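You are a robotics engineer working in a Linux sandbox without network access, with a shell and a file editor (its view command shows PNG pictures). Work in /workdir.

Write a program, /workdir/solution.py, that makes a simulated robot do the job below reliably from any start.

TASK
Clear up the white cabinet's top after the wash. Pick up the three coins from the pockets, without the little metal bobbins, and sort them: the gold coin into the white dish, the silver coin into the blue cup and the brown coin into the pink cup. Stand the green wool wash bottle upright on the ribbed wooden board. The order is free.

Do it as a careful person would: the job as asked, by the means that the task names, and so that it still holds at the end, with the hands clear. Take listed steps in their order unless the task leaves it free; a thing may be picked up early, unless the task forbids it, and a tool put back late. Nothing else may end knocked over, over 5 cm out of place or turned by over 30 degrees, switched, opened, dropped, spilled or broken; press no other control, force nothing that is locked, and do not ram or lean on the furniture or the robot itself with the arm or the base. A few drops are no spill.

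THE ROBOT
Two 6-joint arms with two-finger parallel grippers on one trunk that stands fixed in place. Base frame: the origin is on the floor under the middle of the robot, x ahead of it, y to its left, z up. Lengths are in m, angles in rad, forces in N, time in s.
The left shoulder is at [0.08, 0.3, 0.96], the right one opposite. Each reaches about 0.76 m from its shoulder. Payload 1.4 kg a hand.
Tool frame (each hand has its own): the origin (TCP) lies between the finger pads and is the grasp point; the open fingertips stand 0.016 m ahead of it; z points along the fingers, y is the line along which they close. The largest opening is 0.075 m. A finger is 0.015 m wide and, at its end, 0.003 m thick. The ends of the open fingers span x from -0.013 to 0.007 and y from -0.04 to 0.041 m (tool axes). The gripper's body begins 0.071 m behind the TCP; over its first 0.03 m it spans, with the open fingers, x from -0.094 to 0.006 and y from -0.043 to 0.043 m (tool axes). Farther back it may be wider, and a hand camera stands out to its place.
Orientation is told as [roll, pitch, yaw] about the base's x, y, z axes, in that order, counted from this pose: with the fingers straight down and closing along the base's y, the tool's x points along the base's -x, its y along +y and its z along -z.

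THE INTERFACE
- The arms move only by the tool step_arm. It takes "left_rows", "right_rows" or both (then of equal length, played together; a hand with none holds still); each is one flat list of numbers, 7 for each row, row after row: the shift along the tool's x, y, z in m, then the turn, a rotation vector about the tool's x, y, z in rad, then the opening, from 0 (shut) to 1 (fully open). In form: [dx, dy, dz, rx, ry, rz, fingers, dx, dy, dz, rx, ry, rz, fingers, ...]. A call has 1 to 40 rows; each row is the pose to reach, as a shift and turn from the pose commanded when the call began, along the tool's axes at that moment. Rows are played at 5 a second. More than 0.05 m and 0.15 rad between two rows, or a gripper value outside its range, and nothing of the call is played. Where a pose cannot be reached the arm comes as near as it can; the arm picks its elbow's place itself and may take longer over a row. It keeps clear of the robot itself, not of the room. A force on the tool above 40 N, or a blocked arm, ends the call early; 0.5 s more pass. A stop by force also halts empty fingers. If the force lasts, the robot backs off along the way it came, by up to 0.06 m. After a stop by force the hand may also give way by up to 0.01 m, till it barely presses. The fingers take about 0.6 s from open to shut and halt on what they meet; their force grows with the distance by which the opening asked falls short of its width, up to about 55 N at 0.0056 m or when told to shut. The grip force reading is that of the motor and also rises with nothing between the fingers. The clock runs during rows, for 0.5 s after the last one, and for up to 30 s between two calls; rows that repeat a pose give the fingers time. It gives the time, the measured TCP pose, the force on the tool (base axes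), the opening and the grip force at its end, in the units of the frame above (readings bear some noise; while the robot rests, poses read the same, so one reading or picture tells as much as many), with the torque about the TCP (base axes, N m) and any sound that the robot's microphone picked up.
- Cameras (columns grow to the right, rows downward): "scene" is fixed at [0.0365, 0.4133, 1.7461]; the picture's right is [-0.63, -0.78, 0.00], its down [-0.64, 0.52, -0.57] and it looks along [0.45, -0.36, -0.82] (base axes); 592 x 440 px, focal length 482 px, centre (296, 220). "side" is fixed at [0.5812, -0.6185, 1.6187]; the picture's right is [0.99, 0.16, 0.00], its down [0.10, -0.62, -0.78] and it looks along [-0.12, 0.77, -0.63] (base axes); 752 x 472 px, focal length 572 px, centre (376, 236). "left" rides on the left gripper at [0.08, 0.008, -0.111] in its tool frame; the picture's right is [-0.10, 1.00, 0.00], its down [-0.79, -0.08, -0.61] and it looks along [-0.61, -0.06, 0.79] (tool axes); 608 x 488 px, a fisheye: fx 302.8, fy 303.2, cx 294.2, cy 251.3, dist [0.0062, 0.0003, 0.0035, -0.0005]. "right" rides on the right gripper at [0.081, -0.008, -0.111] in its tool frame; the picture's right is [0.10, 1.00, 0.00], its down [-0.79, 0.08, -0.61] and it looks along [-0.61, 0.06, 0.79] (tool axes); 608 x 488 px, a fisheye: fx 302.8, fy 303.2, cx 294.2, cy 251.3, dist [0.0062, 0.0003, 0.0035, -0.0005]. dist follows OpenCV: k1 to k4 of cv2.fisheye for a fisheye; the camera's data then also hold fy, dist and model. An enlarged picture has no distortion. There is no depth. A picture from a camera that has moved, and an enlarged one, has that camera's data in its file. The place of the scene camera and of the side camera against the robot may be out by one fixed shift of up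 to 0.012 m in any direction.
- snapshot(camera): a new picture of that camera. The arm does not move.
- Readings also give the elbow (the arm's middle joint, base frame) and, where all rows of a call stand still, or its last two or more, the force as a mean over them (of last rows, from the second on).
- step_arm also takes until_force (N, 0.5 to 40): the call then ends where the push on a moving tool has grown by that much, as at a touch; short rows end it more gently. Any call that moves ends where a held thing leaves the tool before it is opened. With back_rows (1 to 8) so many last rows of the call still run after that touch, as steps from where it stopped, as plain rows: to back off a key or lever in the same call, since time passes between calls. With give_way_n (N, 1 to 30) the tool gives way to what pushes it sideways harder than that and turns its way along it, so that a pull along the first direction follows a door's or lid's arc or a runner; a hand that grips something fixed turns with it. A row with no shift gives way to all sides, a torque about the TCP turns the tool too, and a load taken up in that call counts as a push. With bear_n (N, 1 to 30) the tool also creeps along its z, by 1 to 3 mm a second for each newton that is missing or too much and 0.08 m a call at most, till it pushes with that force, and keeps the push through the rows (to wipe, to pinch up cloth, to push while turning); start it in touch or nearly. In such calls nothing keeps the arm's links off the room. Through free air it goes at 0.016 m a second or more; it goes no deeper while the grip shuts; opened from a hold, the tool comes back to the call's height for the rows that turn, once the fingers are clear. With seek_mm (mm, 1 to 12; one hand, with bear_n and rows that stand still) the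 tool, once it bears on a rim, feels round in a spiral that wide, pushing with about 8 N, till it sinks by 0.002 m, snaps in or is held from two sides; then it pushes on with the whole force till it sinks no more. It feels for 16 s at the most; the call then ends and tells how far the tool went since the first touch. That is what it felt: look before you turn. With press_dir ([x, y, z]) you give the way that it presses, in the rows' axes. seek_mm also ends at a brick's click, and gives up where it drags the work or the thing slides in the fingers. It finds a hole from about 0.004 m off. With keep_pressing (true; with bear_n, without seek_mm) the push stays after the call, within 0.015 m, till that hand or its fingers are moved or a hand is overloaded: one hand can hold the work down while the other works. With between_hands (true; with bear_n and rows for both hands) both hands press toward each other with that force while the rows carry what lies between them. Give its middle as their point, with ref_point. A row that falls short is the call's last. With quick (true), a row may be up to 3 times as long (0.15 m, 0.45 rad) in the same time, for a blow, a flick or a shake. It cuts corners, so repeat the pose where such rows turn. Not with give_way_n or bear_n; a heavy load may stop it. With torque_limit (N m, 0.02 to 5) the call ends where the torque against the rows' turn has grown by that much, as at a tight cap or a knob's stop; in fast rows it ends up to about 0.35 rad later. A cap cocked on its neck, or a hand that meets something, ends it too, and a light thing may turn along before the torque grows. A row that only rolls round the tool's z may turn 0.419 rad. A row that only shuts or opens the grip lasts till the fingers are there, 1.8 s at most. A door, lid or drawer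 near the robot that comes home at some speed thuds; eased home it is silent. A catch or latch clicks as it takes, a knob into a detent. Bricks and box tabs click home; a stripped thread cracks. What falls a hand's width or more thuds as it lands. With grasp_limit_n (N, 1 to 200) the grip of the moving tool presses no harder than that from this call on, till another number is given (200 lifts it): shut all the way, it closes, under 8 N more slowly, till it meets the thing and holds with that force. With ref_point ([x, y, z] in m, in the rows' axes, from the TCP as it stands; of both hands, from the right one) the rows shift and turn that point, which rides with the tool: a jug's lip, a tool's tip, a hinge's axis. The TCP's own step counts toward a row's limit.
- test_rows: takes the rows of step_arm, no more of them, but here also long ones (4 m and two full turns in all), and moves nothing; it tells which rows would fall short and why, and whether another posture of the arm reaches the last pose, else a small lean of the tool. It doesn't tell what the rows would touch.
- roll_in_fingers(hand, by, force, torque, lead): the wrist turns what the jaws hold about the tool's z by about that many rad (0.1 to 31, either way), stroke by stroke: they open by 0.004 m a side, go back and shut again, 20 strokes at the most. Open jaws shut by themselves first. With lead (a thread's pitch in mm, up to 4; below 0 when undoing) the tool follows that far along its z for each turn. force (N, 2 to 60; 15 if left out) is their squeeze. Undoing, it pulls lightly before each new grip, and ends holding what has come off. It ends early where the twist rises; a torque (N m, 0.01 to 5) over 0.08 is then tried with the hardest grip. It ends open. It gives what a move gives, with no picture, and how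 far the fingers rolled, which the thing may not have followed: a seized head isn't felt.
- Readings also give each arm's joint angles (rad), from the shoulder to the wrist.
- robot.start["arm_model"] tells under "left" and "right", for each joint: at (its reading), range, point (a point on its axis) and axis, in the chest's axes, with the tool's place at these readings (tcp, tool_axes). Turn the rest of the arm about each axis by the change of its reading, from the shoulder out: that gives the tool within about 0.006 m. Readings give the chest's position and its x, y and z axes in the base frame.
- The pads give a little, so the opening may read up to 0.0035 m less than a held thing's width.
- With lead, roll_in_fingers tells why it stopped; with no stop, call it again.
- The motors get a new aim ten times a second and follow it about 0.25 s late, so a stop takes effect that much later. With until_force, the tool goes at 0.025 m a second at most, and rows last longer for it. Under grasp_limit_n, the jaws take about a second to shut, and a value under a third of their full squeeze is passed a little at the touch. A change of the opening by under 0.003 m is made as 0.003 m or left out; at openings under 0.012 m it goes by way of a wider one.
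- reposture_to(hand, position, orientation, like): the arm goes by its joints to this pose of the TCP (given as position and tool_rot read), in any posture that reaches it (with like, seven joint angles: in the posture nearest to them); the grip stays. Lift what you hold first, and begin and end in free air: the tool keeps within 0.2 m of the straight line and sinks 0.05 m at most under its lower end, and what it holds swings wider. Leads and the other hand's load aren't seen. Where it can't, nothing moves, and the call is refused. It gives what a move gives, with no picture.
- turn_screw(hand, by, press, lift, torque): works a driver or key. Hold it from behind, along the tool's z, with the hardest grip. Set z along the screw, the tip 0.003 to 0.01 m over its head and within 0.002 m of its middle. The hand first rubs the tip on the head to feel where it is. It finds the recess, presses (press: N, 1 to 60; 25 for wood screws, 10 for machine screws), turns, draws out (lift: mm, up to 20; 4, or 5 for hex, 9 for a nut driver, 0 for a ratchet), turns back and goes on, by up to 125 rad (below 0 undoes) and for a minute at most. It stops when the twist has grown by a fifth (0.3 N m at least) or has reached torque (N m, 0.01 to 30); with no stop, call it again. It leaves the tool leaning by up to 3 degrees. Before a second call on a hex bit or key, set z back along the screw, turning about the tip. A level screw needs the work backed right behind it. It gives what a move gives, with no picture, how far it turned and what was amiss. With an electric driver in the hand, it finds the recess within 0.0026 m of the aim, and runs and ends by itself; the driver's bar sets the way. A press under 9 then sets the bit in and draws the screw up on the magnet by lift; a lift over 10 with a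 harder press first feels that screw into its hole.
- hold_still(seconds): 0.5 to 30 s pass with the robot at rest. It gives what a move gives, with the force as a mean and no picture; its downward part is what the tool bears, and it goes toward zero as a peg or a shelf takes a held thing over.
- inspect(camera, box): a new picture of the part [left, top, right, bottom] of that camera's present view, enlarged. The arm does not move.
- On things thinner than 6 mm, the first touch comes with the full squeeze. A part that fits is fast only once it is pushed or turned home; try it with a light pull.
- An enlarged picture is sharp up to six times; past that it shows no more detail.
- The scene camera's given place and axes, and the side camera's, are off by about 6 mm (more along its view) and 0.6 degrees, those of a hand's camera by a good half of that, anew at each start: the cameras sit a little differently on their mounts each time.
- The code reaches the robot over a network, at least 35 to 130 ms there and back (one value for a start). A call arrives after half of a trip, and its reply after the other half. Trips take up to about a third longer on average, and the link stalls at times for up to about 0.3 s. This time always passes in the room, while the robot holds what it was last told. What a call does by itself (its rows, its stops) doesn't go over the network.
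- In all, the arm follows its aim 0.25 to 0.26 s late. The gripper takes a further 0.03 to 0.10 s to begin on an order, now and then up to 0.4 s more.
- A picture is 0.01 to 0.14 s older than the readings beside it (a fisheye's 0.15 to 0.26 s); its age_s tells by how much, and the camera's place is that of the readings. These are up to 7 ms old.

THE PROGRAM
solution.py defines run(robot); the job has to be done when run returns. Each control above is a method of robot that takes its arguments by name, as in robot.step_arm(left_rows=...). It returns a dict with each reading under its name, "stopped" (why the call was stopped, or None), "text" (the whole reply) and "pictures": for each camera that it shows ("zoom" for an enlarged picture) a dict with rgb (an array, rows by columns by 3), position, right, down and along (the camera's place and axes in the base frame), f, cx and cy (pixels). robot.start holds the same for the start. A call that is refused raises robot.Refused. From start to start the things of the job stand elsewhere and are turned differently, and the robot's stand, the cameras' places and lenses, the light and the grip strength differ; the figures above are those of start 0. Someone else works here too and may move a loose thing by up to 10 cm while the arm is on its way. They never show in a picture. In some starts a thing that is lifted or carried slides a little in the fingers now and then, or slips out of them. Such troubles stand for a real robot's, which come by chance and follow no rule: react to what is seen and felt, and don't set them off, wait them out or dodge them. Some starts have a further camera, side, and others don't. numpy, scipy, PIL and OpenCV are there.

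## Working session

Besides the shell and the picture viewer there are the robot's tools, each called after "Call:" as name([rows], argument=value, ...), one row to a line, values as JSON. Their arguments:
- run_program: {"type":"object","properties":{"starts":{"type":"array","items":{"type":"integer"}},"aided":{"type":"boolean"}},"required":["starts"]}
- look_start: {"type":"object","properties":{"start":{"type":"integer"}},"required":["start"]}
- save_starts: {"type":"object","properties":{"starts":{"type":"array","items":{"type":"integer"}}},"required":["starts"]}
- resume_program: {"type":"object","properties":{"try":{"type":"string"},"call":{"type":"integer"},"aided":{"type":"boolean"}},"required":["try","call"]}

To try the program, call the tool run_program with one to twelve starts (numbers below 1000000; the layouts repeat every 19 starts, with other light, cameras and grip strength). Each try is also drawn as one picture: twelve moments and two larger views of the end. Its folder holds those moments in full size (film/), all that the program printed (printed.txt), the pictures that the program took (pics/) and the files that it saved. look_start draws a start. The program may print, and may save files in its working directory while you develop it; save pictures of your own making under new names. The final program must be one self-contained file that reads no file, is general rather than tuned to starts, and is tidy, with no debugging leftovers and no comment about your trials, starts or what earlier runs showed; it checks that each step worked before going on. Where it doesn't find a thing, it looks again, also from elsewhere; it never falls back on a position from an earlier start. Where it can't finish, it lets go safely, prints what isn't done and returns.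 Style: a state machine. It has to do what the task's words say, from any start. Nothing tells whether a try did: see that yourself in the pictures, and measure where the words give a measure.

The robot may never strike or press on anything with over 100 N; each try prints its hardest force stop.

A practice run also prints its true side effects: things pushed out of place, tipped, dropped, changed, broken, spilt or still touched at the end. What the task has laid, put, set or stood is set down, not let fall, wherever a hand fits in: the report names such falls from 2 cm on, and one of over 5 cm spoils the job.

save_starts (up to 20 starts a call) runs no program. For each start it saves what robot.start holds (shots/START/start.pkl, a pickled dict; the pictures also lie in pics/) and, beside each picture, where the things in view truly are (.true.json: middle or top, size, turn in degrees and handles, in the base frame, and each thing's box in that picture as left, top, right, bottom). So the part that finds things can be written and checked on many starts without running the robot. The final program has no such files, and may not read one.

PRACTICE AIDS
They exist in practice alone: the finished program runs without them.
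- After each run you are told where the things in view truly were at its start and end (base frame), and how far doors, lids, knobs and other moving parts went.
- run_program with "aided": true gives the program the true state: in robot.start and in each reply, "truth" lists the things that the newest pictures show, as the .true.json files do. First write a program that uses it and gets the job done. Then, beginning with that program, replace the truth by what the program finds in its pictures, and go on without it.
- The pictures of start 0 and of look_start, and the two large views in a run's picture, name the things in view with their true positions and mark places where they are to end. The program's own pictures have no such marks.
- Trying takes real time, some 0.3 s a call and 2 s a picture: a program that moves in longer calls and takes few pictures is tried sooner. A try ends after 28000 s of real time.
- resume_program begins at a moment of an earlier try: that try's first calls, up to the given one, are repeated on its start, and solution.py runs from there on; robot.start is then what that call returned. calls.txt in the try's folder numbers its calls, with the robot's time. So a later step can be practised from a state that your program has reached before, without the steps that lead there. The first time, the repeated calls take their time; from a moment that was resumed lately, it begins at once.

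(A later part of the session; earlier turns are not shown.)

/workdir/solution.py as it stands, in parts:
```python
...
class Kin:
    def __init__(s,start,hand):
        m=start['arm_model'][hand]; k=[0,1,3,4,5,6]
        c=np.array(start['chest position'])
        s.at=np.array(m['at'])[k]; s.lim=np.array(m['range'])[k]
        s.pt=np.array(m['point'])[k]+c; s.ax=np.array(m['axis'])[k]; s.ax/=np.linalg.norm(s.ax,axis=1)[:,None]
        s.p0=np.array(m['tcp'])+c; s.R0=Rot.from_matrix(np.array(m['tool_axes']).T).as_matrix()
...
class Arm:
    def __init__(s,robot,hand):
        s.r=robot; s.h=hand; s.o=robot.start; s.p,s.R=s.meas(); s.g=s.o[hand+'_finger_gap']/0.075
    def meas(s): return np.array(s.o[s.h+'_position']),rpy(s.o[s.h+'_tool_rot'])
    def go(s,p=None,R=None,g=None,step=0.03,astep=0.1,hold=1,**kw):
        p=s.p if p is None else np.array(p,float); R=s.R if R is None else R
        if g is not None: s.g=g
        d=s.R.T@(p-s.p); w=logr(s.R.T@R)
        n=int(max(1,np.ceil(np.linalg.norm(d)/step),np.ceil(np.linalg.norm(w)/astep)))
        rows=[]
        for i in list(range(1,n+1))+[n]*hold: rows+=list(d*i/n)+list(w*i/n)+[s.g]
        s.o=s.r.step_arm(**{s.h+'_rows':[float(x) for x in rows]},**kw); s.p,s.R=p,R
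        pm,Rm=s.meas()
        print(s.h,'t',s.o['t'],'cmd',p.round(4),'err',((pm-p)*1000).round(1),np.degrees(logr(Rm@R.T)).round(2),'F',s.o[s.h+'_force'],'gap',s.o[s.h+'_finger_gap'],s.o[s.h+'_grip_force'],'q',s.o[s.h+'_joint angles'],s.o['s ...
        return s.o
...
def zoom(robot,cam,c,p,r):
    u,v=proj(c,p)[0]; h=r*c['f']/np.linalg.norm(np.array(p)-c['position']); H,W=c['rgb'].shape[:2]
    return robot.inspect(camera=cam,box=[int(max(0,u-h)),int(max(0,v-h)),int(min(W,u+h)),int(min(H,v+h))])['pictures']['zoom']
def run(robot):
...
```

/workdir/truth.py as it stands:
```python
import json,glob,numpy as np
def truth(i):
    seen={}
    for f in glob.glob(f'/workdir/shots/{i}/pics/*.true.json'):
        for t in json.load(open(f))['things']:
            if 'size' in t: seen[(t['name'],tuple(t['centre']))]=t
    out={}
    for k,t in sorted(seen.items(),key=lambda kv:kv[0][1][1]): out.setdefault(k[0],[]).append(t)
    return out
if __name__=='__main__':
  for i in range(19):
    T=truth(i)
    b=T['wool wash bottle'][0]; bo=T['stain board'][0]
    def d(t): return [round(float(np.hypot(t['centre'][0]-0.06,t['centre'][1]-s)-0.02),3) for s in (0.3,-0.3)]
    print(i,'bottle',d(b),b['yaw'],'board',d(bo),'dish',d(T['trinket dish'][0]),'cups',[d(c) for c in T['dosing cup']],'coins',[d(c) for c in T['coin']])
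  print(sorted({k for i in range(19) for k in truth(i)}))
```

```bash
cd /workdir; cat > dev/base2.py <<'E'
import numpy as np, cv2, pickle
from scipy.spatial.transform import Rotation as Rot
R_DOWN=np.diag([-1.,1,-1])
_log=open('log.txt','w')
def log(*a): print(*a,file=_log,flush=True)
np.set_printoptions(suppress=True,precision=4,linewidth=200)
def rotv(v): return cv2.Rodrigues(np.asarray(v,float))[0]
def logr(R): return Rot.from_matrix(R).as_rotvec()
def rpy(a): return Rot.from_euler('xyz',a).as_matrix()@R_DOWN
def torpy(R): return Rot.from_matrix(R@R_DOWN).as_euler('xyz')
def tool(head,tilt,roll=0.):
    return rotv([0,0,head])@rotv([0,-tilt,0])@R_DOWN@rotv([0,0,roll])
UPPER,FORE,BEND,WRIST=0.264,0.25224,0.2402,0.074
TCP=np.array([0.044,0,0.1663])
def fk(q,y0):
    q=np.asarray(q); c,s=np.cos(q[...,0]),np.sin(q[...,0]); o=0*c
    u=np.stack([c,s,o],-1); n=np.stack([-s,c,o],-1); Z=np.array([0,0,1.])
    d=lambda e: u*np.cos(e)[...,None]+Z*np.sin(e)[...,None]
    e1=np.pi/2-q[...,1]; e2=e1+BEND-q[...,2]; e4=e1-q[...,2]-q[...,3]
    sh=np.array([0.06,y0,0.96])+0.02*u; el=sh+UPPER*d(e1); j4=el+FORE*d(e2); f=d(e4); up=d(e4+np.pi/2); w=j4+WRIST*f
    c5,s5,c6,s6=[g(q[...,i])[...,None] for i in(4,5) for g in(np.cos,np.sin)]
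    z=f*c5+n*s5; y5=n*c5-f*s5
    R=np.stack([y5*s6-up*c6,y5*c6+up*s6,z],-1)
    return w+R@TCP,R
def ik(p,R,y0):
    w=p-R@TCP-[0.06,y0,0.96]; a1=np.arctan2(w[1],w[0]); u=np.array([np.cos(a1),np.sin(a1),0]); n=np.array([-u[1],u[0],0])
    z=R[:,2]; e4=np.arctan2(z[2],z@u); a5=np.arcsin(z@n)
    f=u*np.cos(e4)+[0,0,np.sin(e4)]; up=np.cross(f,n); y5=n*np.cos(a5)-f*np.sin(a5)
    a6=np.arctan2(R[:,0]@y5,-R[:,0]@up)
    r=w@u-0.02-WRIST*np.cos(e4); h=w[2]-WRIST*np.sin(e4); D=np.hypot(r,h)
    b=np.arccos(np.clip((D*D-UPPER**2-FORE**2)/(2*UPPER*FORE),-1,1))
    e1=np.arctan2(h,r)+np.arctan2(FORE*np.sin(b),UPPER+FORE*np.cos(b))
    return np.array([a1,np.pi/2-e1,b+BEND,e1-b-BEND-e4,a5,a6])
BAND=np.array([4,13,12,8,5,5])/1000
class Arm:
    def __init__(s,robot,hand):
        s.r=robot; s.h=hand; s.o=robot.start; s.y0=0.3 if hand=='left' else -0.3
        s.p,s.R=s.read(); s.g=1.; s.mid=np.zeros(6); s.dR=np.eye(3); s.dp=np.zeros(3)
    def read(s): return np.array(s.o[s.h+'_position']),rpy(s.o[s.h+'_tool_rot'])
    def q(s): return ik(*s.read(),s.y0)
    def true(s):
        p,R=s.read(); return p+R@s.dp,R@s.dR
    def toq(s,p,R):
        R=R@s.dR.T; return ik(p-R@s.dp,R,s.y0)
    def sync(s):
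        s.p,s.R=s.read(); s.o=s.r.reposture_to(hand=s.h,position=list(s.p),orientation=list(torpy(s.R)))
    def play(s,Q,**kw):
        P,Rs=fk(np.array(Q),s.y0); rows=[]
        for p,R in zip(P,Rs): rows+=list(s.R.T@(p-s.p))+list(logr(s.R.T@R))+[s.g]
        s.o=s.r.step_arm(**{s.h+'_rows':[float(x) for x in rows]},**kw); s.p,s.R=P[-1],Rs[-1]
        if s.o['stopped'] or 'out of reach' in s.o['text']: log('STOP',s.o['stopped'],[k for k in s.o if 'reach' in k]); s.p,s.R=s.read()
    def line(s,p,R=None,step=0.02,fix=0,**kw):
        p0,R0=s.true(); R=R0 if R is None else R; p=np.array(p,float); w=logr(R0.T@R)
        n=int(min(38,max(2,np.ceil(1.5*np.linalg.norm(p-p0)/step),np.ceil(np.linalg.norm(w)/0.06))))
        t=(1-np.cos(np.pi*np.arange(1,n+1)/n))/2
        Q=np.array([s.toq(p0+(p-p0)*a,R0@rotv(w*a)) for a in t]); q0=s.q()
        dq=np.diff(np.vstack([q0,Q]),axis=0); sg=np.zeros(6); C=[]; play=q0.copy()
        for q in Q:
            d=q-play; mv=np.abs(d)>0.002; sg=np.where(mv,np.sign(d),sg); play=np.where(mv,q,play); C.append(q+s.mid+sg*BAND)
        s.play(C+[C[-1]],**kw)
        qm=s.q(); moved=np.abs(qm-q0)>0.004
        if not s.o['stopped']: s.mid=np.where(moved&(sg!=0),0.5*s.mid+0.5*(C[-1]-qm-sg*BAND),s.mid)
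        pt,Rt=s.true()
        log(s.h,'t',s.o['t'],'to',p,'err',((pt-p)*1000).round(1),np.degrees(logr(Rt@R.T)).round(1),'F',s.o[s.h+'_force'],'gap',s.o[s.h+'_finger_gap'],s.o[s.h+'_grip_force'],'mid',(s.mid*1000).round(0),'q',qm.round(2))
        if fix and np.linalg.norm(pt-p)>0.0012: s.line(p,R,fix=fix-1)
    def grip(s,gap,n=3,**kw):
        s.g=gap/0.075; s.o=s.r.step_arm(**{s.h+'_rows':[0,0,0,0,0,0,s.g]*n},**kw); log('grip',gap,kw,s.o[s.h+'_finger_gap'],s.o[s.h+'_grip_force'],s.o['stopped'])
def proj(c,p):
    d=np.atleast_2d(p)-c['position']; x=d@c['right']; y=d@c['down']; z=d@c['along']
    if c.get('model')=='fisheye':
        r=np.hypot(x,y)+1e-12; th=np.arctan2(r,z); k=c['dist']; td=th*(1+k[0]*th**2+k[1]*th**4+k[2]*th**6+k[3]*th**8)
        return np.c_[c['cx']+c['f']*td*x/r,c['cy']+c['fy']*td*y/r]
    return np.c_[c['cx']+c['f']*x/z,c['cy']+c['f']*y/z]
def zoom(robot,cam,c,p,r):
    u,v=proj(c,p)[0]; h=r*c['f']/np.linalg.norm(np.array(p)-c['position']); H,W=c['rgb'].shape[:2]
    return robot.inspect(camera=cam,box=[int(max(0,u-h)),int(max(0,v-h)),int(min(W,u+h)),int(min(H,v+h))])['pictures']['zoom']
def things(o,name): return [t['centre']+[t['tilt']] for t in o['truth'] if name in t['name']]
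E
cat > dev/e3.py <<'E'
def run(robot):
    L=Arm(robot,'left'); S=robot.start['pictures']
    L.dR=rotv(np.radians([-0.5,-2.9,3.2])); L.dp=np.array([-4,-1,-4])/1000
    L.line(L.true()[0]+[0,0,0.1]); L.sync()
    def look(tag):
        o=robot.inspect(camera='left',box=[234,160,354,280]); 
        zoom(robot,'side',S['side'],L.true()[0],0.07)
        o=robot.snapshot(camera='side'); log(tag,'coins',things(o,'coin'),'bobbins',things(o,'bobbin'),'true tcp',L.true()[0])
    for c,cup,tilt2,dz,lim in [([0.44,0.125,0.883],[0.64,0.184,0.932],0.75,0.004,8),([0.44,0.045,0.883],[0.668,0.099,0.932],0.9,-0.008,15)]:
        c=np.array(c); R=tool(np.arctan2(c[1]-0.3,c[0]-0.06),0.35); off=np.array([0,0,0.009])
        L.grip(0.045)
        L.line(c+[0,0,0.09],R); p=c-R@off
        L.line(p+[0,0,0.025],R,fix=2); look('above')
        L.line(p,R,step=0.01,fix=2); look('at')
        L.grip(0,grasp_limit_n=lim); look('shut')
        L.line(p+[0,0,0.03],R,step=0.01); look('lifted')
        cup=np.array(cup); R2=tool(np.arctan2(cup[1]-0.3,cup[0]-0.06),tilt2)
        L.line(p+[0,0,0.1],R); p2=cup-R2@off
        L.line(p2+[0,0,0.04],R2,fix=1)
        L.line(p2+[0,0,dz],R2,step=0.01,fix=1); look('cup')
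        L.grip(0.030); log(L.o['text']); look('let go')
        L.line(p2+[0,0,0.05],R2); L.line([0.45,0.15,1.0],R)
E
cat dev/base2.py dev/e3.py > solution.py
```

```text
(no output)
```

Call:
run_program(starts=[0], aided=true)

```text
start 0: the program ran to its end; ended at 72 s after 72 calls; force stops 0; side effects: none; picture: runs/005_start0/film.png
truly, at the start (base frame, m): coin middle [0.46, -0.035, 0.883], turned -90.0 degrees; trinket dish middle [0.633, -0.052, 0.882], turned -148.0 degrees; coin middle [0.44, 0.045, 0.883], turned -90.0 degrees; dosing cup middle [0.668, 0.099, 0.901], turned -83.0 degrees; coin middle [0.44, 0.125, 0.883], turned -90.0 degrees; dosing cup middle [0.64, 0.184, 0.901], turned -104.0 degrees; wool wash bottle middle [0.743, 0.211, 0.993], turned 85.0 degrees; stain board middle [0.44, 0.345, 0.879], turned -117.0 degrees; bobbin middle [0.44, 0.125, 0.876], turned -90.0 degrees; steel bobbin middle [0.44, 0.045, 0.876], turned -90.0 degrees; steel bobbin middle [0.46, -0.035, 0.876], turned -90.0 degrees; washer cancel button middle [0.33, 0.614, 0.75], slid to -0.0 (shut 0.0, open 0.004); bleach jug middle [0.62, 0.369, 1.053], turned -90.0 degrees; washer start button middle [0.33, 0.662, 0.75], slid to -0.0 (shut 0.0, open 0.004); butane regulator middle [0.587, 0.295, 0.609], turned to 0.0 degrees (shut 90.0, open 0.0); limescale remover bottle middle [0.448, -0.146, 0.555], turned -94.0 degrees
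truly, at the end (base frame, m): coin middle [0.46, -0.035, 0.883], turned -90.0 degrees; trinket dish middle [0.633, -0.052, 0.882], turned -148.0 degrees; coin middle [0.669, 0.094, 0.875], turned -74.0 degrees; dosing cup middle [0.666, 0.097, 0.901], turned -82.0 degrees; coin middle [0.641, 0.183, 0.875], turned -77.0 degrees; dosing cup middle [0.64, 0.184, 0.901], turned -103.0 degrees; wool wash bottle middle [0.743, 0.211, 0.993], turned 85.0 degrees; stain board middle [0.44, 0.345, 0.879], turned -117.0 degrees; bobbin middle [0.44, 0.125, 0.876], turned -90.0 degrees; steel bobbin middle [0.439, 0.043, 0.876], turned -90.0 degrees; steel bobbin middle [0.46, -0.035, 0.876], turned -90.0 degrees; bleach jug middle [0.62, 0.369, 1.053], turned -90.0 degrees; wool wash bottle cap middle [0.743, 0.216, 1.128], turned 85.0 degrees; bleach jug cap middle [0.62, 0.37, 1.227], turned -90.0 degrees; limescale remover bottle middle [0.448, -0.146, 0.555], turned -94.0 degrees; butane regulator middle [0.587, 0.295, 0.609], turned to 0.0 degrees (shut 90.0, open 0.0)
truly, parts that move: washer cancel button slides from 0 (shut) to 4 (open) mm: -0 at the start, -0 to -0 on the way, -0 at the end; washer start button slides from 0 (shut) to 4 (open) mm: -0 at the start, -0 to -0 on the way, -0 at the end; butane regulator turns from 90 (shut) to 0 (open) degrees: 0 at the start, 0 to 0 on the way, 0 at the end; washer wall switch turns from -7 (shut) to 7 (open) degrees: 7 at the start, 7 to 7 on the way, 7 at the end
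```

```bash
cd /workdir; d=$(ls -d runs/* | tail -1); grep -v '^right_\|^left_\|^chest\|^t:\|joints allow' $d/log.txt | cut -c1-210 | sed 's/  */ /g; s/ mid .*//; s/bobbins.*true/true/'; cat > mont.py <<'E'
import cv2,glob,numpy as np,sys
def mont(ims,out,cols=6,w=330,h=330,labels=None):
    cs=[]
    for i,im in enumerate(ims):
        if isinstance(im,str): im=cv2.imread(im)
        c=np.zeros((h,w,3),np.uint8); s=min(h/im.shape[0],w/im.shape[1]); im=cv2.resize(im,None,fx=s,fy=s,interpolation=cv2.INTER_AREA)[:h,:w]; c[:im.shape[0],:im.shape[1]]=im
        cv2.putText(c,str(labels[i] if labels else i),(3,14),0,0.5,(0,255,255),1); cs.append(c)
    while len(cs)%cols: cs.append(np.zeros((h,w,3),np.uint8))
    cv2.imwrite(out,np.vstack([np.hstack(cs[r:r+cols]) for r in range(0,len(cs),cols)]))
E
python3 -c "
from mont import *
fs=sorted(glob.glob('$d/pics/*zoom*.png'))
mont(fs[0:12:2]+fs[1:12:2]+fs[12::2]+fs[13::2],'m0.png',h=270,w=310)"
```

```text
left t 2.4 to [0.3082 0.2986 0.9911] err [-0.6 -0.2 2.8] [-0. -0.1 0.1] F [-0.1, 0.2, -2.3] gap 0.075 0.0
grip 0.045 {} 0.045 0.1 None
left t 8.7 to [0.44 0.125 0.973] err [ 2.4 -1.2 -0.9] [-0. -0.2 0. ] F [-1.9, 1.4, -1.2] gap 0.045 0.0
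left t 10.4 to [0.4372 0.1263 0.9165] err [-2.7 0.8 -0.4] [ 0.1 -0. 0.1] F [2.5, -1.3, 1.1] gap 0.045 0.0
left t 11.6 to [0.4372 0.1263 0.9165] err [-0.9 -0.2 -1.9] [-0. 0.5 -0.1] F [-4.8, 2.2, -0.5] gap 0.045 0.0
left t 12.7 to [0.4372 0.1263 0.9165] err [ 0.3 0.2 -0.8] [0.1 0.1 0.1] F [1.3, -0.1, -1.9] gap 0.045 0.0
above coins [[0.46, -0.035, 0.883, 0], [0.44, 0.045, 0.883, 0], [0.44, 0.125, 0.883, 0]] true tcp [0.4375 0.1265 0.9156]
left t 14.5 to [0.4372 0.1263 0.8915] err [-0.9 0.1 -1.3] [0.3 0.2 0.1] F [-1.1, -0.9, 1.8] gap 0.045 0.2
left t 15.6 to [0.4372 0.1263 0.8915] err [ 0.4 -1.1 0.8] [-0.1 -0.3 -0.2] F [2.8, -1.9, -0.2] gap 0.045 0.0
left t 16.8 to [0.4372 0.1263 0.8915] err [-2.2 0.9 -1.7] [ 0.3 0.4 -0.2] F [-4.2, 1.5, 0.1] gap 0.045 0.0
at coins [[0.46, -0.035, 0.883, 0], [0.44, 0.045, 0.883, 0], [0.44, 0.125, 0.883, 0]] true tcp [0.435 0.1272 0.8898]
grip 0 {'grasp_limit_n': 8} 0.0239 6.6 None
shut coins [[0.46, -0.035, 0.883, 0], [0.44, 0.045, 0.883, 0], [0.439, 0.123, 0.883, 0]] true tcp [0.4351 0.1271 0.8898]
left t 21.4 to [0.4372 0.1263 0.9215] err [ 0.5 0.2 -0.7] [-0. -0. -0.] F [0.6, -0.2, -1.8] gap 0.0239 7.4
lifted coins [[0.46, -0.035, 0.883, 0], [0.44, 0.045, 0.883, 0], [0.442, 0.122, 0.913, 0]] true tcp [0.4377 0.1265 0.9207]
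left t 23.5 to [0.4372 0.1263 0.9915] err [1. 0.2 1.4] [-0.1 -0.2 -0.1] F [-3.7, 2.2, -2.4] gap 0.0239 7.0
left t 27.5 to [0.634 0.1852 0.9786] err [ 2.5 -0.6 0.8] [-0. -0.5 -0. ] F [-8.4, 0.8, -2.4] gap 0.0239 6.4
left t 28.6 to [0.634 0.1852 0.9786] err [-5.9 0.7 -7.6] [0.5 1.5 0. ] F [-1.7, 0.1, -2.6] gap 0.0239 6.9
left t 30.4 to [0.634 0.1852 0.9426] err [ 0.9 -0.4 2.3] [-0.1 -0.4 -0. ] F [4.2, -1.8, 1.3] gap 0.0239 6.8
left t 31.6 to [0.634 0.1852 0.9426] err [-0.1 0.1 -1.9] [0. 0.4 0.2] F [-12.9, 2.8, -3.8] gap 0.0239 7.4
cup coins [[0.46, -0.035, 0.883, 0], [0.44, 0.045, 0.883, 0], [0.639, 0.182, 0.939, 23]] true tcp [0.6339 0.1853 0.9407]
grip 0.03 {} 0.0301 0.0 None
let go coins [[0.46, -0.035, 0.883, 0], [0.44, 0.045, 0.883, 0], [0.641, 0.183, 0.875, 0]] true tcp [0.6338 0.1848 0.9408]
left t 34.8 to [0.634 0.1852 0.9886] err [ 2.8 -1.2 5.7] [-0.1 -0.8 0. ] F [-6.9, 1.1, -2.2] gap 0.0301 0.1
left t 38.6 to [0.45 0.15 1. ] err [-1. 0.8 -1.6] [ 0.1 0.1 -0.2] F [5.2, -0.4, 1.9] gap 0.0301 0.1
grip 0.045 {} 0.045 0.1 None
left t 42.5 to [0.44 0.045 0.973] err [1.5 0.8 1.7] [-0.1 -0.1 0.4] F [-4.5, 3.5, -1.3] gap 0.045 0.0
left t 44.2 to [0.4374 0.0467 0.9165] err [-0.7 0.7 -2.1] [ 0. -0.2 -0.3] F [4.7, -3.0, 0.5] gap 0.045 0.1
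left t 45.5 to [0.4374 0.0467 0.9165] err [ 1. -0.1 1.2] [ 0. -0.1 0.5] F [-7.7, 5.2, -2.0] gap 0.045 0.1
left t 46.6 to [0.4374 0.0467 0.9165] err [-0.2 0.4 -3.3] [ 0.1 -0. -0.1] F [-0.2, 0.4, -0.9] gap 0.045 0.1
above coins [[0.46, -0.035, 0.883, 0], [0.44, 0.045, 0.883, 0], [0.641, 0.183, 0.875, 0]] true tcp [0.4372 0.0471 0.9131]
left t 48.4 to [0.4374 0.0467 0.8915] err [-0.5 -0.3 0.6] [ 0. -0.1 0.2] F [0.7, 0.4, 2.6] gap 0.045 0.1
at coins [[0.46, -0.035, 0.883, 0], [0.44, 0.045, 0.883, 0], [0.641, 0.183, 0.875, 0]] true tcp [0.4369 0.0464 0.892 ]
grip 0 {'grasp_limit_n': 15} 0.0236 13.7 None
shut coins [[0.46, -0.035, 0.883, 0], [0.438, 0.042, 0.883, 0], [0.641, 0.183, 0.875, 0]] true tcp [0.4367 0.0465 0.8907]
left t 53.2 to [0.4374 0.0467 0.9215] err [0.7 0.4 1.4] [ 0.1 0. -0.1] F [-0.3, 0.4, -2.0] gap 0.0236 13.4
lifted coins [[0.46, -0.035, 0.883, 0], [0.439, 0.043, 0.914, 0], [0.641, 0.183, 0.875, 0]] true tcp [0.4381 0.0471 0.9228]
left t 55.3 to [0.4374 0.0467 0.9915] err [0.4 0.1 0.5] [ 0. -0.1 0.2] F [-5.4, 3.4, -3.1] gap 0.0236 13.6
left t 59.7 to [0.6613 0.1012 0.9776] err [ 0.6 -1.5 4.2] [-0.4 -0.6 0. ] F [-5.2, 1.3, -0.7] gap 0.0236 13.9
left t 60.9 to [0.6613 0.1012 0.9776] err [-1.5 -1.1 -1. ] [ 0.2 0.2 -0.3] F [-7.8, 1.6, -1.8] gap 0.0236 14.1
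left t 63.2 to [0.6613 0.1012 0.9296] err [ 0.1 -0.6 3.1] [-0.2 -0.2 0.1] F [5.2, -2.1, 0.5] gap 0.0236 14.4
left t 64.4 to [0.6613 0.1012 0.9296] err [ 1. -0.8 1.6] [ 0.2 -0.4 -0.3] F [-1.3, -0.1, 1.8] gap 0.0236 13.5
cup coins [[0.46, -0.035, 0.883, 0], [0.665, 0.096, 0.93, 32], [0.641, 0.183, 0.875, 0]] true tcp [0.6623 0.1004 0.9312]
grip 0.03 {} 0.0295 0.1 None
let go coins [[0.46, -0.035, 0.883, 0], [0.669, 0.094, 0.875, 0], [0.641, 0.183, 0.875, 0]] true tcp [0.6634 0.0994 0.9315]
left t 67.6 to [0.6613 0.1012 0.9876] err [ 0.4 -0.6 0.8] [-0.2 -0.2 0. ] F [-2.7, 1.1, -0.7] gap 0.0295 0.1
left t 71.8 to [0.45 0.15 1. ] err [-3.2 0.9 -2.6] [ 0.3 0.8 -0.2] F [3.2, 0.1, 0.5] gap 0.0295 0.1
```

View /workdir/m0.png

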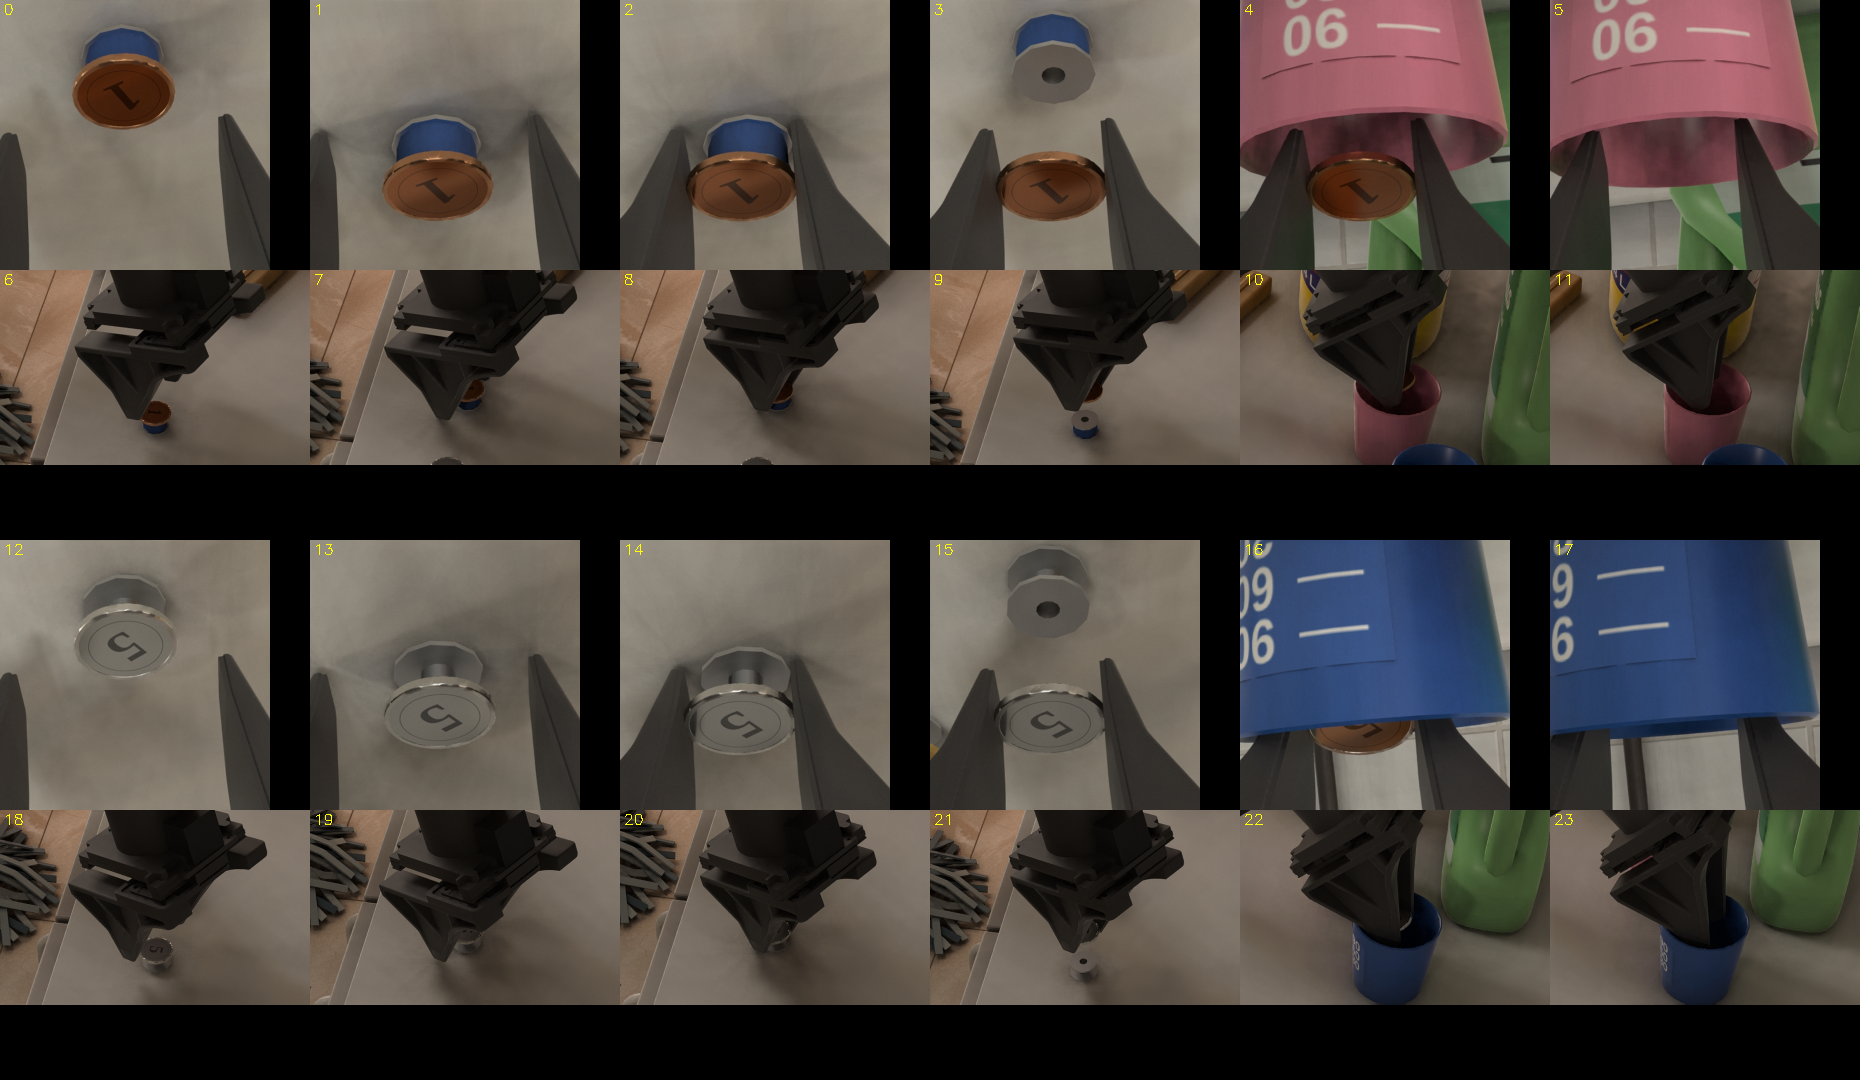

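```bash
cd /workdir; cat > dev/hull.py <<'E'
import sys; sys.path.insert(0,'.')
exec(open('dev/base.py').read())
import json
from truth import truth
from scipy.optimize import least_squares
from scipy import ndimage as ndi
def truecam(i,cam):
    s=pickle.load(open(f'shots/{i}/start.pkl','rb')); c=s['pictures'][cam]; H,W=c['rgb'].shape[:2]
    T=[t for t in json.load(open(f'shots/{i}/pics/000_{cam}.true.json'))['things'] if 'box' in t and t['name'] in('coin','trinket dish','wool wash bottle cap','bleach jug cap','dosing cup') and t['box'][0]>0 and t['box'][1]>0 and t['box'][2]<W-1 and t['box'][3]<H-1]
    P=np.array([t['centre'] for t in T]); uv=np.array([[(t['box'][0]+t['box'][2])/2,(t['box'][1]+t['box'][3])/2] for t in T])
    def mk(x):
        Q=rotv(x[:3]); d=dict(c); d['position']=c['position']+x[3:]
        for k in('right','down','along'): d[k]=Q@c[k]
        return d
    r=least_squares(lambda x: np.r_[(proj(mk(x),P)-uv).ravel()/0.6,x[:3]/0.008,x[3:]/0.007],np.zeros(6))
    return mk(r.x)
if __name__=='__main__':
  for name,lo,hi,ext in [('wool wash bottle',35,90,(0.08,0.05,0.3)),('bleach jug',17,32,(0.12,0.08,0.4))]:
    g=np.mgrid[-ext[0]:ext[0]:0.002,-ext[1]:ext[1]:0.002,0:ext[2]:0.004]; P=g.reshape(3,-1).T; ins=np.zeros(len(P)); out=np.zeros(len(P))
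    for i in range(19):
        t=truth(i)[name][0]; R=rotv([0,0,np.radians(t['yaw'])])
        for cam in('scene','side'):
            c=truecam(i,cam); hsv=cv2.cvtColor(c['rgb'],cv2.COLOR_RGB2HSV); H,W=hsv.shape[:2]
            m=(hsv[...,0]>=lo)&(hsv[...,0]<=hi)&(hsv[...,1]>(50 if lo>30 else 130))
            m=ndi.binary_fill_holes(ndi.binary_closing(m,iterations=2))
            bg=~m&(hsv[...,1]<70)&(hsv[...,2]>70)
            uv=proj(c,P@R.T+[t['centre'][0],t['centre'][1],0.87]); u=np.floor(uv[:,0]).astype(int); v=np.floor(uv[:,1]).astype(int); ok=(u>=0)&(u<W)&(v>=0)&(v<H)
            ins[ok]+=m[v[ok],u[ok]]; out[ok]+=bg[v[ok],u[ok]]
    V=((out<=0.16*(ins+out))&(ins>5)).reshape(g.shape[1:])
    print(name)
    for k in range(0,V.shape[2],3 if lo>30 else 6):
        s=V[:,:,k]
        if s.sum()>3:
            xs=g[0,:,0,0][s.any(1)]; ys=g[1,0,:,0][s.any(0)]
            print('z %.3f x %.0f %.0f y %.0f %.0f  width at x='%(g[2,0,0,k],xs.min()*1e3,xs.max()*1e3,ys.min()*1e3,ys.max()*1e3),[int(s[j].sum()*2) for j in range(5,s.shape[0]-4,5)])
E
python3 dev/hull.py
```

```text
wool wash bottle
z 0.000 x -54 54 y -34 36  width at x= [0, 0, 40, 58, 64, 56, 40, 36, 30, 28, 32, 34, 0, 0, 0]
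z 0.012 x -56 52 y -40 40  width at x= [0, 0, 52, 62, 62, 70, 44, 32, 28, 24, 26, 20, 0, 0, 0]
z 0.024 x -56 52 y -44 42  width at x= [0, 0, 52, 70, 64, 52, 50, 36, 24, 14, 20, 16, 0, 0, 0]
z 0.036 x -56 42 y -38 42  width at x= [0, 0, 52, 68, 72, 52, 50, 42, 26, 18, 10, 2, 0, 0, 0]
z 0.048 x -56 54 y -36 44  width at x= [0, 0, 48, 66, 64, 60, 42, 42, 34, 14, 2, 8, 2, 0, 0]
z 0.060 x -56 52 y -36 36  width at x= [0, 0, 38, 66, 70, 68, 62, 48, 36, 24, 20, 22, 0, 0, 0]
z 0.072 x -56 54 y -36 42  width at x= [0, 0, 38, 58, 70, 76, 74, 60, 46, 36, 38, 30, 8, 0, 0]
z 0.084 x -58 56 y -34 44  width at x= [0, 0, 44, 58, 64, 72, 78, 64, 48, 42, 34, 30, 8, 0, 0]
z 0.096 x -58 54 y -34 42  width at x= [0, 0, 46, 58, 64, 72, 76, 72, 52, 44, 36, 44, 6, 0, 0]
z 0.108 x -60 58 y -34 38  width at x= [0, 4, 42, 58, 64, 70, 70, 70, 60, 46, 42, 46, 18, 0, 0]
z 0.120 x -58 58 y -32 36  width at x= [0, 0, 38, 58, 64, 70, 70, 66, 58, 46, 48, 44, 24, 0, 0]
z 0.132 x -58 58 y -32 38  width at x= [0, 0, 38, 56, 62, 64, 68, 68, 64, 56, 54, 50, 44, 0, 0]
z 0.144 x -58 60 y -32 36  width at x= [0, 0, 36, 54, 62, 64, 68, 68, 62, 58, 58, 50, 44, 8, 0]
z 0.156 x -56 60 y -32 34  width at x= [0, 0, 32, 54, 58, 62, 66, 68, 66, 66, 64, 62, 50, 6, 0]
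z 0.168 x -54 58 y -34 36  width at x= [0, 0, 24, 46, 58, 64, 64, 68, 70, 70, 66, 64, 54, 0, 0]
z 0.180 x -50 56 y -34 36  width at x= [0, 0, 4, 32, 52, 60, 64, 68, 66, 70, 66, 62, 46, 0, 0]
z 0.192 x -42 54 y -32 34  width at x= [0, 0, 0, 16, 48, 58, 64, 64, 66, 66, 62, 54, 30, 0, 0]
z 0.204 x -36 48 y -30 30  width at x= [0, 0, 0, 0, 34, 54, 60, 62, 60, 58, 54, 36, 0, 0, 0]
z 0.216 x -30 38 y -28 28  width at x= [0, 0, 0, 0, 4, 36, 54, 56, 52, 50, 40, 0, 0, 0, 0]
z 0.228 x -20 30 y -26 24  width at x= [0, 0, 0, 0, 0, 14, 46, 52, 50, 44, 4, 0, 0, 0, 0]
z 0.240 x -18 28 y -24 24  width at x= [0, 0, 0, 0, 0, 0, 40, 46, 46, 38, 0, 0, 0, 0, 0]
z 0.252 x -14 22 y -20 20  width at x= [0, 0, 0, 0, 0, 0, 28, 42, 38, 28, 0, 0, 0, 0, 0]
z 0.264 x -10 20 y -16 16  width at x= [0, 0, 0, 0, 0, 0, 16, 34, 32, 14, 0, 0, 0, 0, 0]
z 0.276 x -4 16 y -10 10  width at x= [0, 0, 0, 0, 0, 0, 0, 20, 20, 0, 0, 0, 0, 0, 0]
bleach jug
z 0.000 x -98 86 y -54 64  width at x= [0, 0, 12, 34, 46, 42, 64, 70, 76, 80, 88, 100, 108, 112, 116, 112, 104, 100, 86, 64, 0, 0, 0]
z 0.024 x -100 112 y -56 62  width at x= [0, 2, 24, 34, 58, 56, 58, 66, 78, 74, 82, 86, 90, 96, 100, 112, 116, 110, 104, 96, 86, 66, 8]
z 0.048 x -120 118 y -50 58  width at x= [0, 20, 36, 56, 54, 68, 70, 76, 72, 72, 84, 90, 94, 96, 94, 80, 82, 92, 96, 98, 88, 74, 58]
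z 0.072 x -120 118 y -54 52  width at x= [18, 34, 48, 60, 64, 64, 72, 70, 68, 70, 84, 84, 88, 90, 92, 94, 96, 98, 90, 88, 70, 60, 54]
z 0.096 x -120 118 y -54 52  width at x= [48, 60, 68, 76, 84, 84, 76, 72, 76, 78, 80, 80, 76, 74, 78, 88, 100, 92, 90, 86, 80, 60, 52]
z 0.120 x -120 118 y -48 74  width at x= [54, 70, 90, 94, 96, 100, 104, 104, 102, 104, 100, 94, 94, 92, 92, 86, 88, 94, 96, 92, 78, 58, 52]
z 0.144 x -120 118 y -58 64  width at x= [50, 76, 98, 100, 110, 112, 114, 120, 122, 120, 120, 118, 120, 116, 116, 108, 104, 98, 96, 90, 80, 58, 38]
z 0.168 x -120 118 y -60 64  width at x= [52, 74, 96, 102, 110, 116, 122, 124, 126, 126, 126, 126, 126, 126, 122, 122, 120, 114, 106, 94, 82, 58, 14]
z 0.192 x -120 118 y -62 64  width at x= [44, 70, 90, 98, 104, 114, 120, 124, 128, 128, 128, 124, 124, 122, 122, 118, 114, 108, 100, 88, 72, 40, 18]
z 0.216 x -120 110 y -60 62  width at x= [46, 58, 80, 92, 104, 110, 116, 120, 122, 122, 122, 122, 120, 118, 114, 112, 104, 96, 82, 66, 52, 28, 4]
z 0.240 x -120 102 y -58 60  width at x= [38, 54, 74, 90, 98, 106, 110, 114, 118, 118, 118, 114, 116, 110, 106, 98, 92, 82, 66, 54, 34, 8, 0]
z 0.264 x -116 94 y -54 56  width at x= [24, 44, 58, 76, 92, 98, 102, 108, 110, 110, 112, 110, 110, 104, 98, 90, 80, 66, 46, 32, 16, 0, 0]
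z 0.288 x -114 82 y -48 48  width at x= [0, 12, 44, 54, 72, 82, 88, 94, 98, 98, 98, 98, 94, 90, 84, 76, 60, 48, 34, 16, 0, 0, 0]
z 0.312 x -80 68 y -38 40  width at x= [0, 0, 0, 2, 6, 34, 54, 60, 66, 68, 72, 78, 78, 68, 58, 46, 42, 30, 0, 0, 0, 0, 0]
z 0.336 x -46 46 y -20 26  width at x= [0, 0, 0, 0, 0, 0, 0, 2, 16, 14, 8, 34, 44, 38, 30, 16, 0, 0, 0, 0, 0, 0, 0]
```

```bash
cd /workdir; cat > dev/e4.py <<'E'
def run(robot):
    L=Arm(robot,'left'); S=robot.start['pictures']
    L.dR=rotv(np.radians([-0.5,-2.9,3.2])); L.dp=np.array([-4,-1,-4])/1000
    L.line(L.true()[0]+[0,0,0.1]); L.sync()
    def look(tag,r=0.1):
        robot.snapshot(camera='left')
        zoom(robot,'side',S['side'],L.true()[0]-[0,0,r-0.1],r)
        o=robot.snapshot(camera='side'); log(tag,'bottle',[(t['centre'],t['tilt'],t['yaw']) for t in o['truth'] if 'wool' in t['name']],'true tcp',L.true()[0])
    # coin let go 4 cm over the dish
    c=np.array([0.46,-0.035,0.883]); R=tool(np.arctan2(c[1]-0.3,c[0]-0.06),0.5); off=np.array([0,0,0.009]); p=c-R@off
    L.grip(0.045); L.line(c+[0,0,0.09],R); L.line(p+[0,0,0.025]); L.line(p,R,step=0.01); L.grip(0,grasp_limit_n=15); L.line(p+[0,0,0.06],R)
    c=np.array([0.625,-0.045,0.915]); R=tool(np.arctan2(c[1]-0.3,c[0]-0.06),0.95); L.line(c+[0,0,0.03],R); L.line(c-R@off,R); L.grip(0.04); log(L.o['text']); L.line(c+[0,0,0.08],R)
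    L.grip(0.075,grasp_limit_n=200)
    cap=np.array([0.743,0.216,1.114]); R=tool(0.26,1.72); z=R[:,2]; zh=np.array([np.cos(0.26),np.sin(0.26),0])
    L.line([0.55,0.08,1.114],tool(-0.3,1.5)); L.line(cap-0.07*zh,R,fix=1); look('before')
    L.line(cap+0.006*zh,R,step=0.012,fix=1); look('at')
    L.grip(0); look('shut')
    L.line(cap+[-0.005,0,0.02],R,step=0.01); look('lift',0.2)
    L.line(cap+[-0.005,0,0.03],R,step=0.01); look('lift',0.2)
    L.line(cap+[-0.03,-0.02,0.09],R,step=0.015); look('lift',0.2)
    L.line([0.55,0.14,1.204],tool(-0.1,1.72),step=0.015); 
    L.line([0.46,0.19,1.204],tool(-0.1,1.72),step=0.015); look('way',0.2)
    R=tool(0.1,1.72)
    L.line([0.446,0.345,1.17],R,step=0.015,fix=1); look('over',0.2)
    for dz in (0.015,0.008,0.002,-0.004,-0.01,-0.016):
        L.line([0.446,0.345,1.132+dz],R,step=0.01); o=robot.snapshot(camera='side'); log([(t['centre'],t['tilt']) for t in o['truth'] if 'wool' in t['name']])
    L.grip(0.075); look('open',0.2); L.line([0.36,0.337,1.13],R); look('away',0.2)
E
cat dev/base2.py dev/e4.py > solution.py
```

```text
(no output)
```

Call:
run_program(starts=[0], aided=true)

```text
start 0: the program crashed; ended at 61 s after 46 calls; force stops 0; side effects: cup pink was pushed out of place; wool wash/cap is still touched; picture: runs/006_start0/film.png
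truly, at the start (base frame, m): coin middle [0.46, -0.035, 0.883], turned -90.0 degrees; trinket dish middle [0.633, -0.052, 0.882], turned -148.0 degrees; coin middle [0.44, 0.045, 0.883], turned -90.0 degrees; dosing cup middle [0.668, 0.099, 0.901], turned -83.0 degrees; coin middle [0.44, 0.125, 0.883], turned -90.0 degrees; dosing cup middle [0.64, 0.184, 0.901], turned -104.0 degrees; wool wash bottle middle [0.743, 0.211, 0.993], turned 85.0 degrees; stain board middle [0.44, 0.345, 0.879], turned -117.0 degrees; bobbin middle [0.44, 0.125, 0.876], turned -90.0 degrees; steel bobbin middle [0.44, 0.045, 0.876], turned -90.0 degrees; steel bobbin middle [0.46, -0.035, 0.876], turned -90.0 degrees; washer cancel button middle [0.33, 0.614, 0.75], slid to -0.0 (shut 0.0, open 0.004); bleach jug middle [0.62, 0.369, 1.053], turned -90.0 degrees; washer start button middle [0.33, 0.662, 0.75], slid to -0.0 (shut 0.0, open 0.004); butane regulator middle [0.587, 0.295, 0.609], turned to 0.0 degrees (shut 90.0, open 0.0); limescale remover bottle middle [0.448, -0.146, 0.555], turned -94.0 degrees
truly, at the end (base frame, m): coin middle [0.622, -0.049, 0.879], turned -83.0 degrees; trinket dish middle [0.633, -0.052, 0.882], turned -148.0 degrees; coin middle [0.44, 0.045, 0.883], turned -90.0 degrees; dosing cup middle [0.668, 0.099, 0.901], turned -83.0 degrees; coin middle [0.44, 0.125, 0.883], turned -90.0 degrees; dosing cup middle [0.381, 0.221, 0.901], turned -129.0 degrees; wool wash bottle middle [0.44, 0.344, 1.012], turned 78.0 degrees; stain board middle [0.44, 0.345, 0.879], turned -117.0 degrees; wool wash bottle cap middle [0.435, 0.349, 1.147], turned 78.0 degrees; bleach jug cap middle [0.62, 0.37, 1.227], turned -90.0 degrees; bleach jug middle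 [0.62, 0.369, 1.053], turned -90.0 degrees; steel bobbin middle [0.458, -0.037, 0.876], turned -90.0 degrees; bobbin middle [0.44, 0.125, 0.876], turned -90.0 degrees; steel bobbin middle [0.44, 0.045, 0.876], turned -90.0 degrees; limescale remover bottle middle [0.448, -0.146, 0.555], turned -94.0 degrees; floor cleaner bottle middle [0.452, -0.053, 0.58], turned -93.0 degrees
truly, parts that move: washer cancel button slides from 0 (shut) to 4 (open) mm: -0 at the start, -0 to -0 on the way, -0 at the end; washer start button slides from 0 (shut) to 4 (open) mm: -0 at the start, -0 to -0 on the way, -0 at the end; butane regulator turns from 90 (shut) to 0 (open) degrees: 0 at the start, 0 to 0 on the way, 0 at the end; washer wall switch turns from -7 (shut) to 7 (open) degrees: 7 at the start, 7 to 7 on the way, 7 at the end
Traceback (most recent call last):
  File "solution.py", line 101, in run
    L.line([0.446,0.345,1.17],R,step=0.015,fix=1); look('over',0.2)
    ~~~~~~^^^^^^^^^^^^^^^^^^^^^^^^^^^^^^^^^^^^^^^
  File "solution.py", line 65, in line
    if fix and np.linalg.norm(pt-p)>0.0012: s.line(p,R,fix=fix-1)
                                            ~~~~~~^^^^^^^^^^^^^^^
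  File "solution.py", line 60, in line
    s.play(C+[C[-1]],**kw)
    ~~~~~~^^^^^^^^^^^^^^^^
  File "solution.py", line 50, in play
    s.o=s.r.step_arm(**{s.h+'_rows':[float(x) for x in rows]},**kw); s.p,s.R=P[-1],Rs[-1]
        ~~~~~~~~~~~~^^^^^^^^^^^^^^^^^^^^^^^^^^^^^^^^^^^^^^^^^^^^^^^
Refused: row 1 steps farther than a row can; nothing moved
```

```bash
cd /workdir; d=$(ls -d runs/* | tail -1); grep -v '^right_\|^left_\|^chest\|^t:\|joints allow' $d/log.txt | tail -n +13 | cut -c1-230 | sed 's/  */ /g; s/ q \[.*//'; python3 -c "
from mont import *
a=sorted(glob.glob('$d/pics/*left.png'))[1:]; b=sorted(glob.glob('$d/pics/*zoom.png'))
k=[0,1,2,4,7,9]
mont([a[i] for i in k]+[b[i] for i in k],'m0.png',h=300,w=330)"
```

```text
left t 31.6 to [0.55 0.08 1.114] err [-0.7 0.6 -4.5] [-0.1 0.7 0. ] F [3.4, -2.4, 1.1] gap 0.0744 0.1 mid [-1. 4. -4. 3. 1. 3.]
left t 35.0 to [0.6754 0.198 1.114 ] err [-0.1 -0.2 -1.6] [0.3 0.2 0.2] F [-5.1, 0.9, 0.0] gap 0.0744 0.0 mid [ 0. 3. -4. 3. -1. 0.]
left t 36.1 to [0.6754 0.198 1.114 ] err [ 0.1 -1.6 -1.7] [-0. 0.2 -0.5] F [1.4, -1.1, -1.0] gap 0.0744 0.0 mid [ 0. 3. -4. 3. 2. 2.]
before bottle [([0.743, 0.211, 0.993], 0, 85.0), ([0.743, 0.216, 1.128], 0, 85.0)] true tcp [0.6754 0.1964 1.1123]
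left t 39.1 to [0.7488 0.2175 1.114 ] err [0.6 0.9 0.4] [ 0.1 0. -0.1] F [-10.6, 1.2, -1.6] gap 0.0744 0.1 mid [-1. 2. -2. 1. 4. 1.]
at bottle [([0.743, 0.211, 0.993], 0, 85.0), ([0.743, 0.216, 1.128], 0, 85.0)] true tcp [0.7493 0.2185 1.1144]
grip 0 {} 0.0474 54.2 None
shut bottle [([0.743, 0.212, 0.993], 0, 84.0), ([0.743, 0.216, 1.128], 0, 84.0)] true tcp [0.7497 0.2164 1.1139]
left t 42.3 to [0.738 0.216 1.134] err [ 4.5 -1.6 -18.7] [-0.2 1.9 -0.4] F [8.6, -0.6, -0.7] gap 0.0474 55.1 mid [ -2. -11. 0. -7. 8. 1.]
lift bottle [([0.737, 0.213, 0.993], 0, 85.0), ([0.737, 0.217, 1.128], 0, 85.0)] true tcp [0.7425 0.2144 1.1153]
left t 44.2 to [0.738 0.216 1.144] err [ 3.2 -0.6 -27.5] [-0.5 3.1 0.2] F [7.2, -2.0, -3.9] gap 0.0474 55.4 mid [ -2. -11. -7. -20. 5. 13.]
lift bottle [([0.735, 0.213, 0.993], 0, 86.0), ([0.736, 0.217, 1.128], 0, 86.0)] true tcp [0.7412 0.2154 1.1165]
STOP stopped in row 11 (left hand): the arm was blocked; the commanded pose is now the measured one []
left t 47.7 to [0.713 0.196 1.204] err [ 7.4 -0.2 -85.2] [ 2.3 12.3 0.3] F [-0.1, 0.4, -1.0] gap 0.0474 54.8 mid [ -2. -11. -7. -20. 5. 13.]
lift bottle [([0.699, 0.202, 0.997], 8, 86.0), ([0.716, 0.198, 1.131], 8, 86.0)] true tcp [0.7204 0.1958 1.1188]
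left t 52.6 to [0.55 0.14 1.204] err [ -3. -3.7 -79. ] [ 5.7 12.8 -0.9] F [5.1, -0.6, -6.8] gap 0.0474 54.2 mid [ 2. -31. -33. -96. 9. 13.]
left t 56.0 to [0.46 0.19 1.204] err [ -2. 2. -37.8] [ 2.7 7.1 -0.1] F [3.1, -1.1, -6.9] gap 0.0474 54.3 mid [ -1. -33. -45. -148. 13. 12.]
way bottle [([0.462, 0.192, 1.043], 6, 66.0), ([0.451, 0.19, 1.178], 6, 66.0)] true tcp [0.458 0.192 1.1662]
STOP stopped in row 17 (left hand): the arm was blocked; the commanded pose is now the measured one []
left t 60.6 to [0.446 0.345 1.17 ] err [ -3.7 1.5 -37.1] [-1. 8.2 0.3] F [1.1, 0.0, 0.5] gap 0.0474 54.1 mid [ -1. -33. -45. -148. 13. 12.]Traceback (most recent call last):
  File "<string>", line 5, in <module>
    mont([a[i] for i in k]+[b[i] for i in k],'m0.png',h=300,w=330)
          ~^^^
IndexError: list index out of range
```

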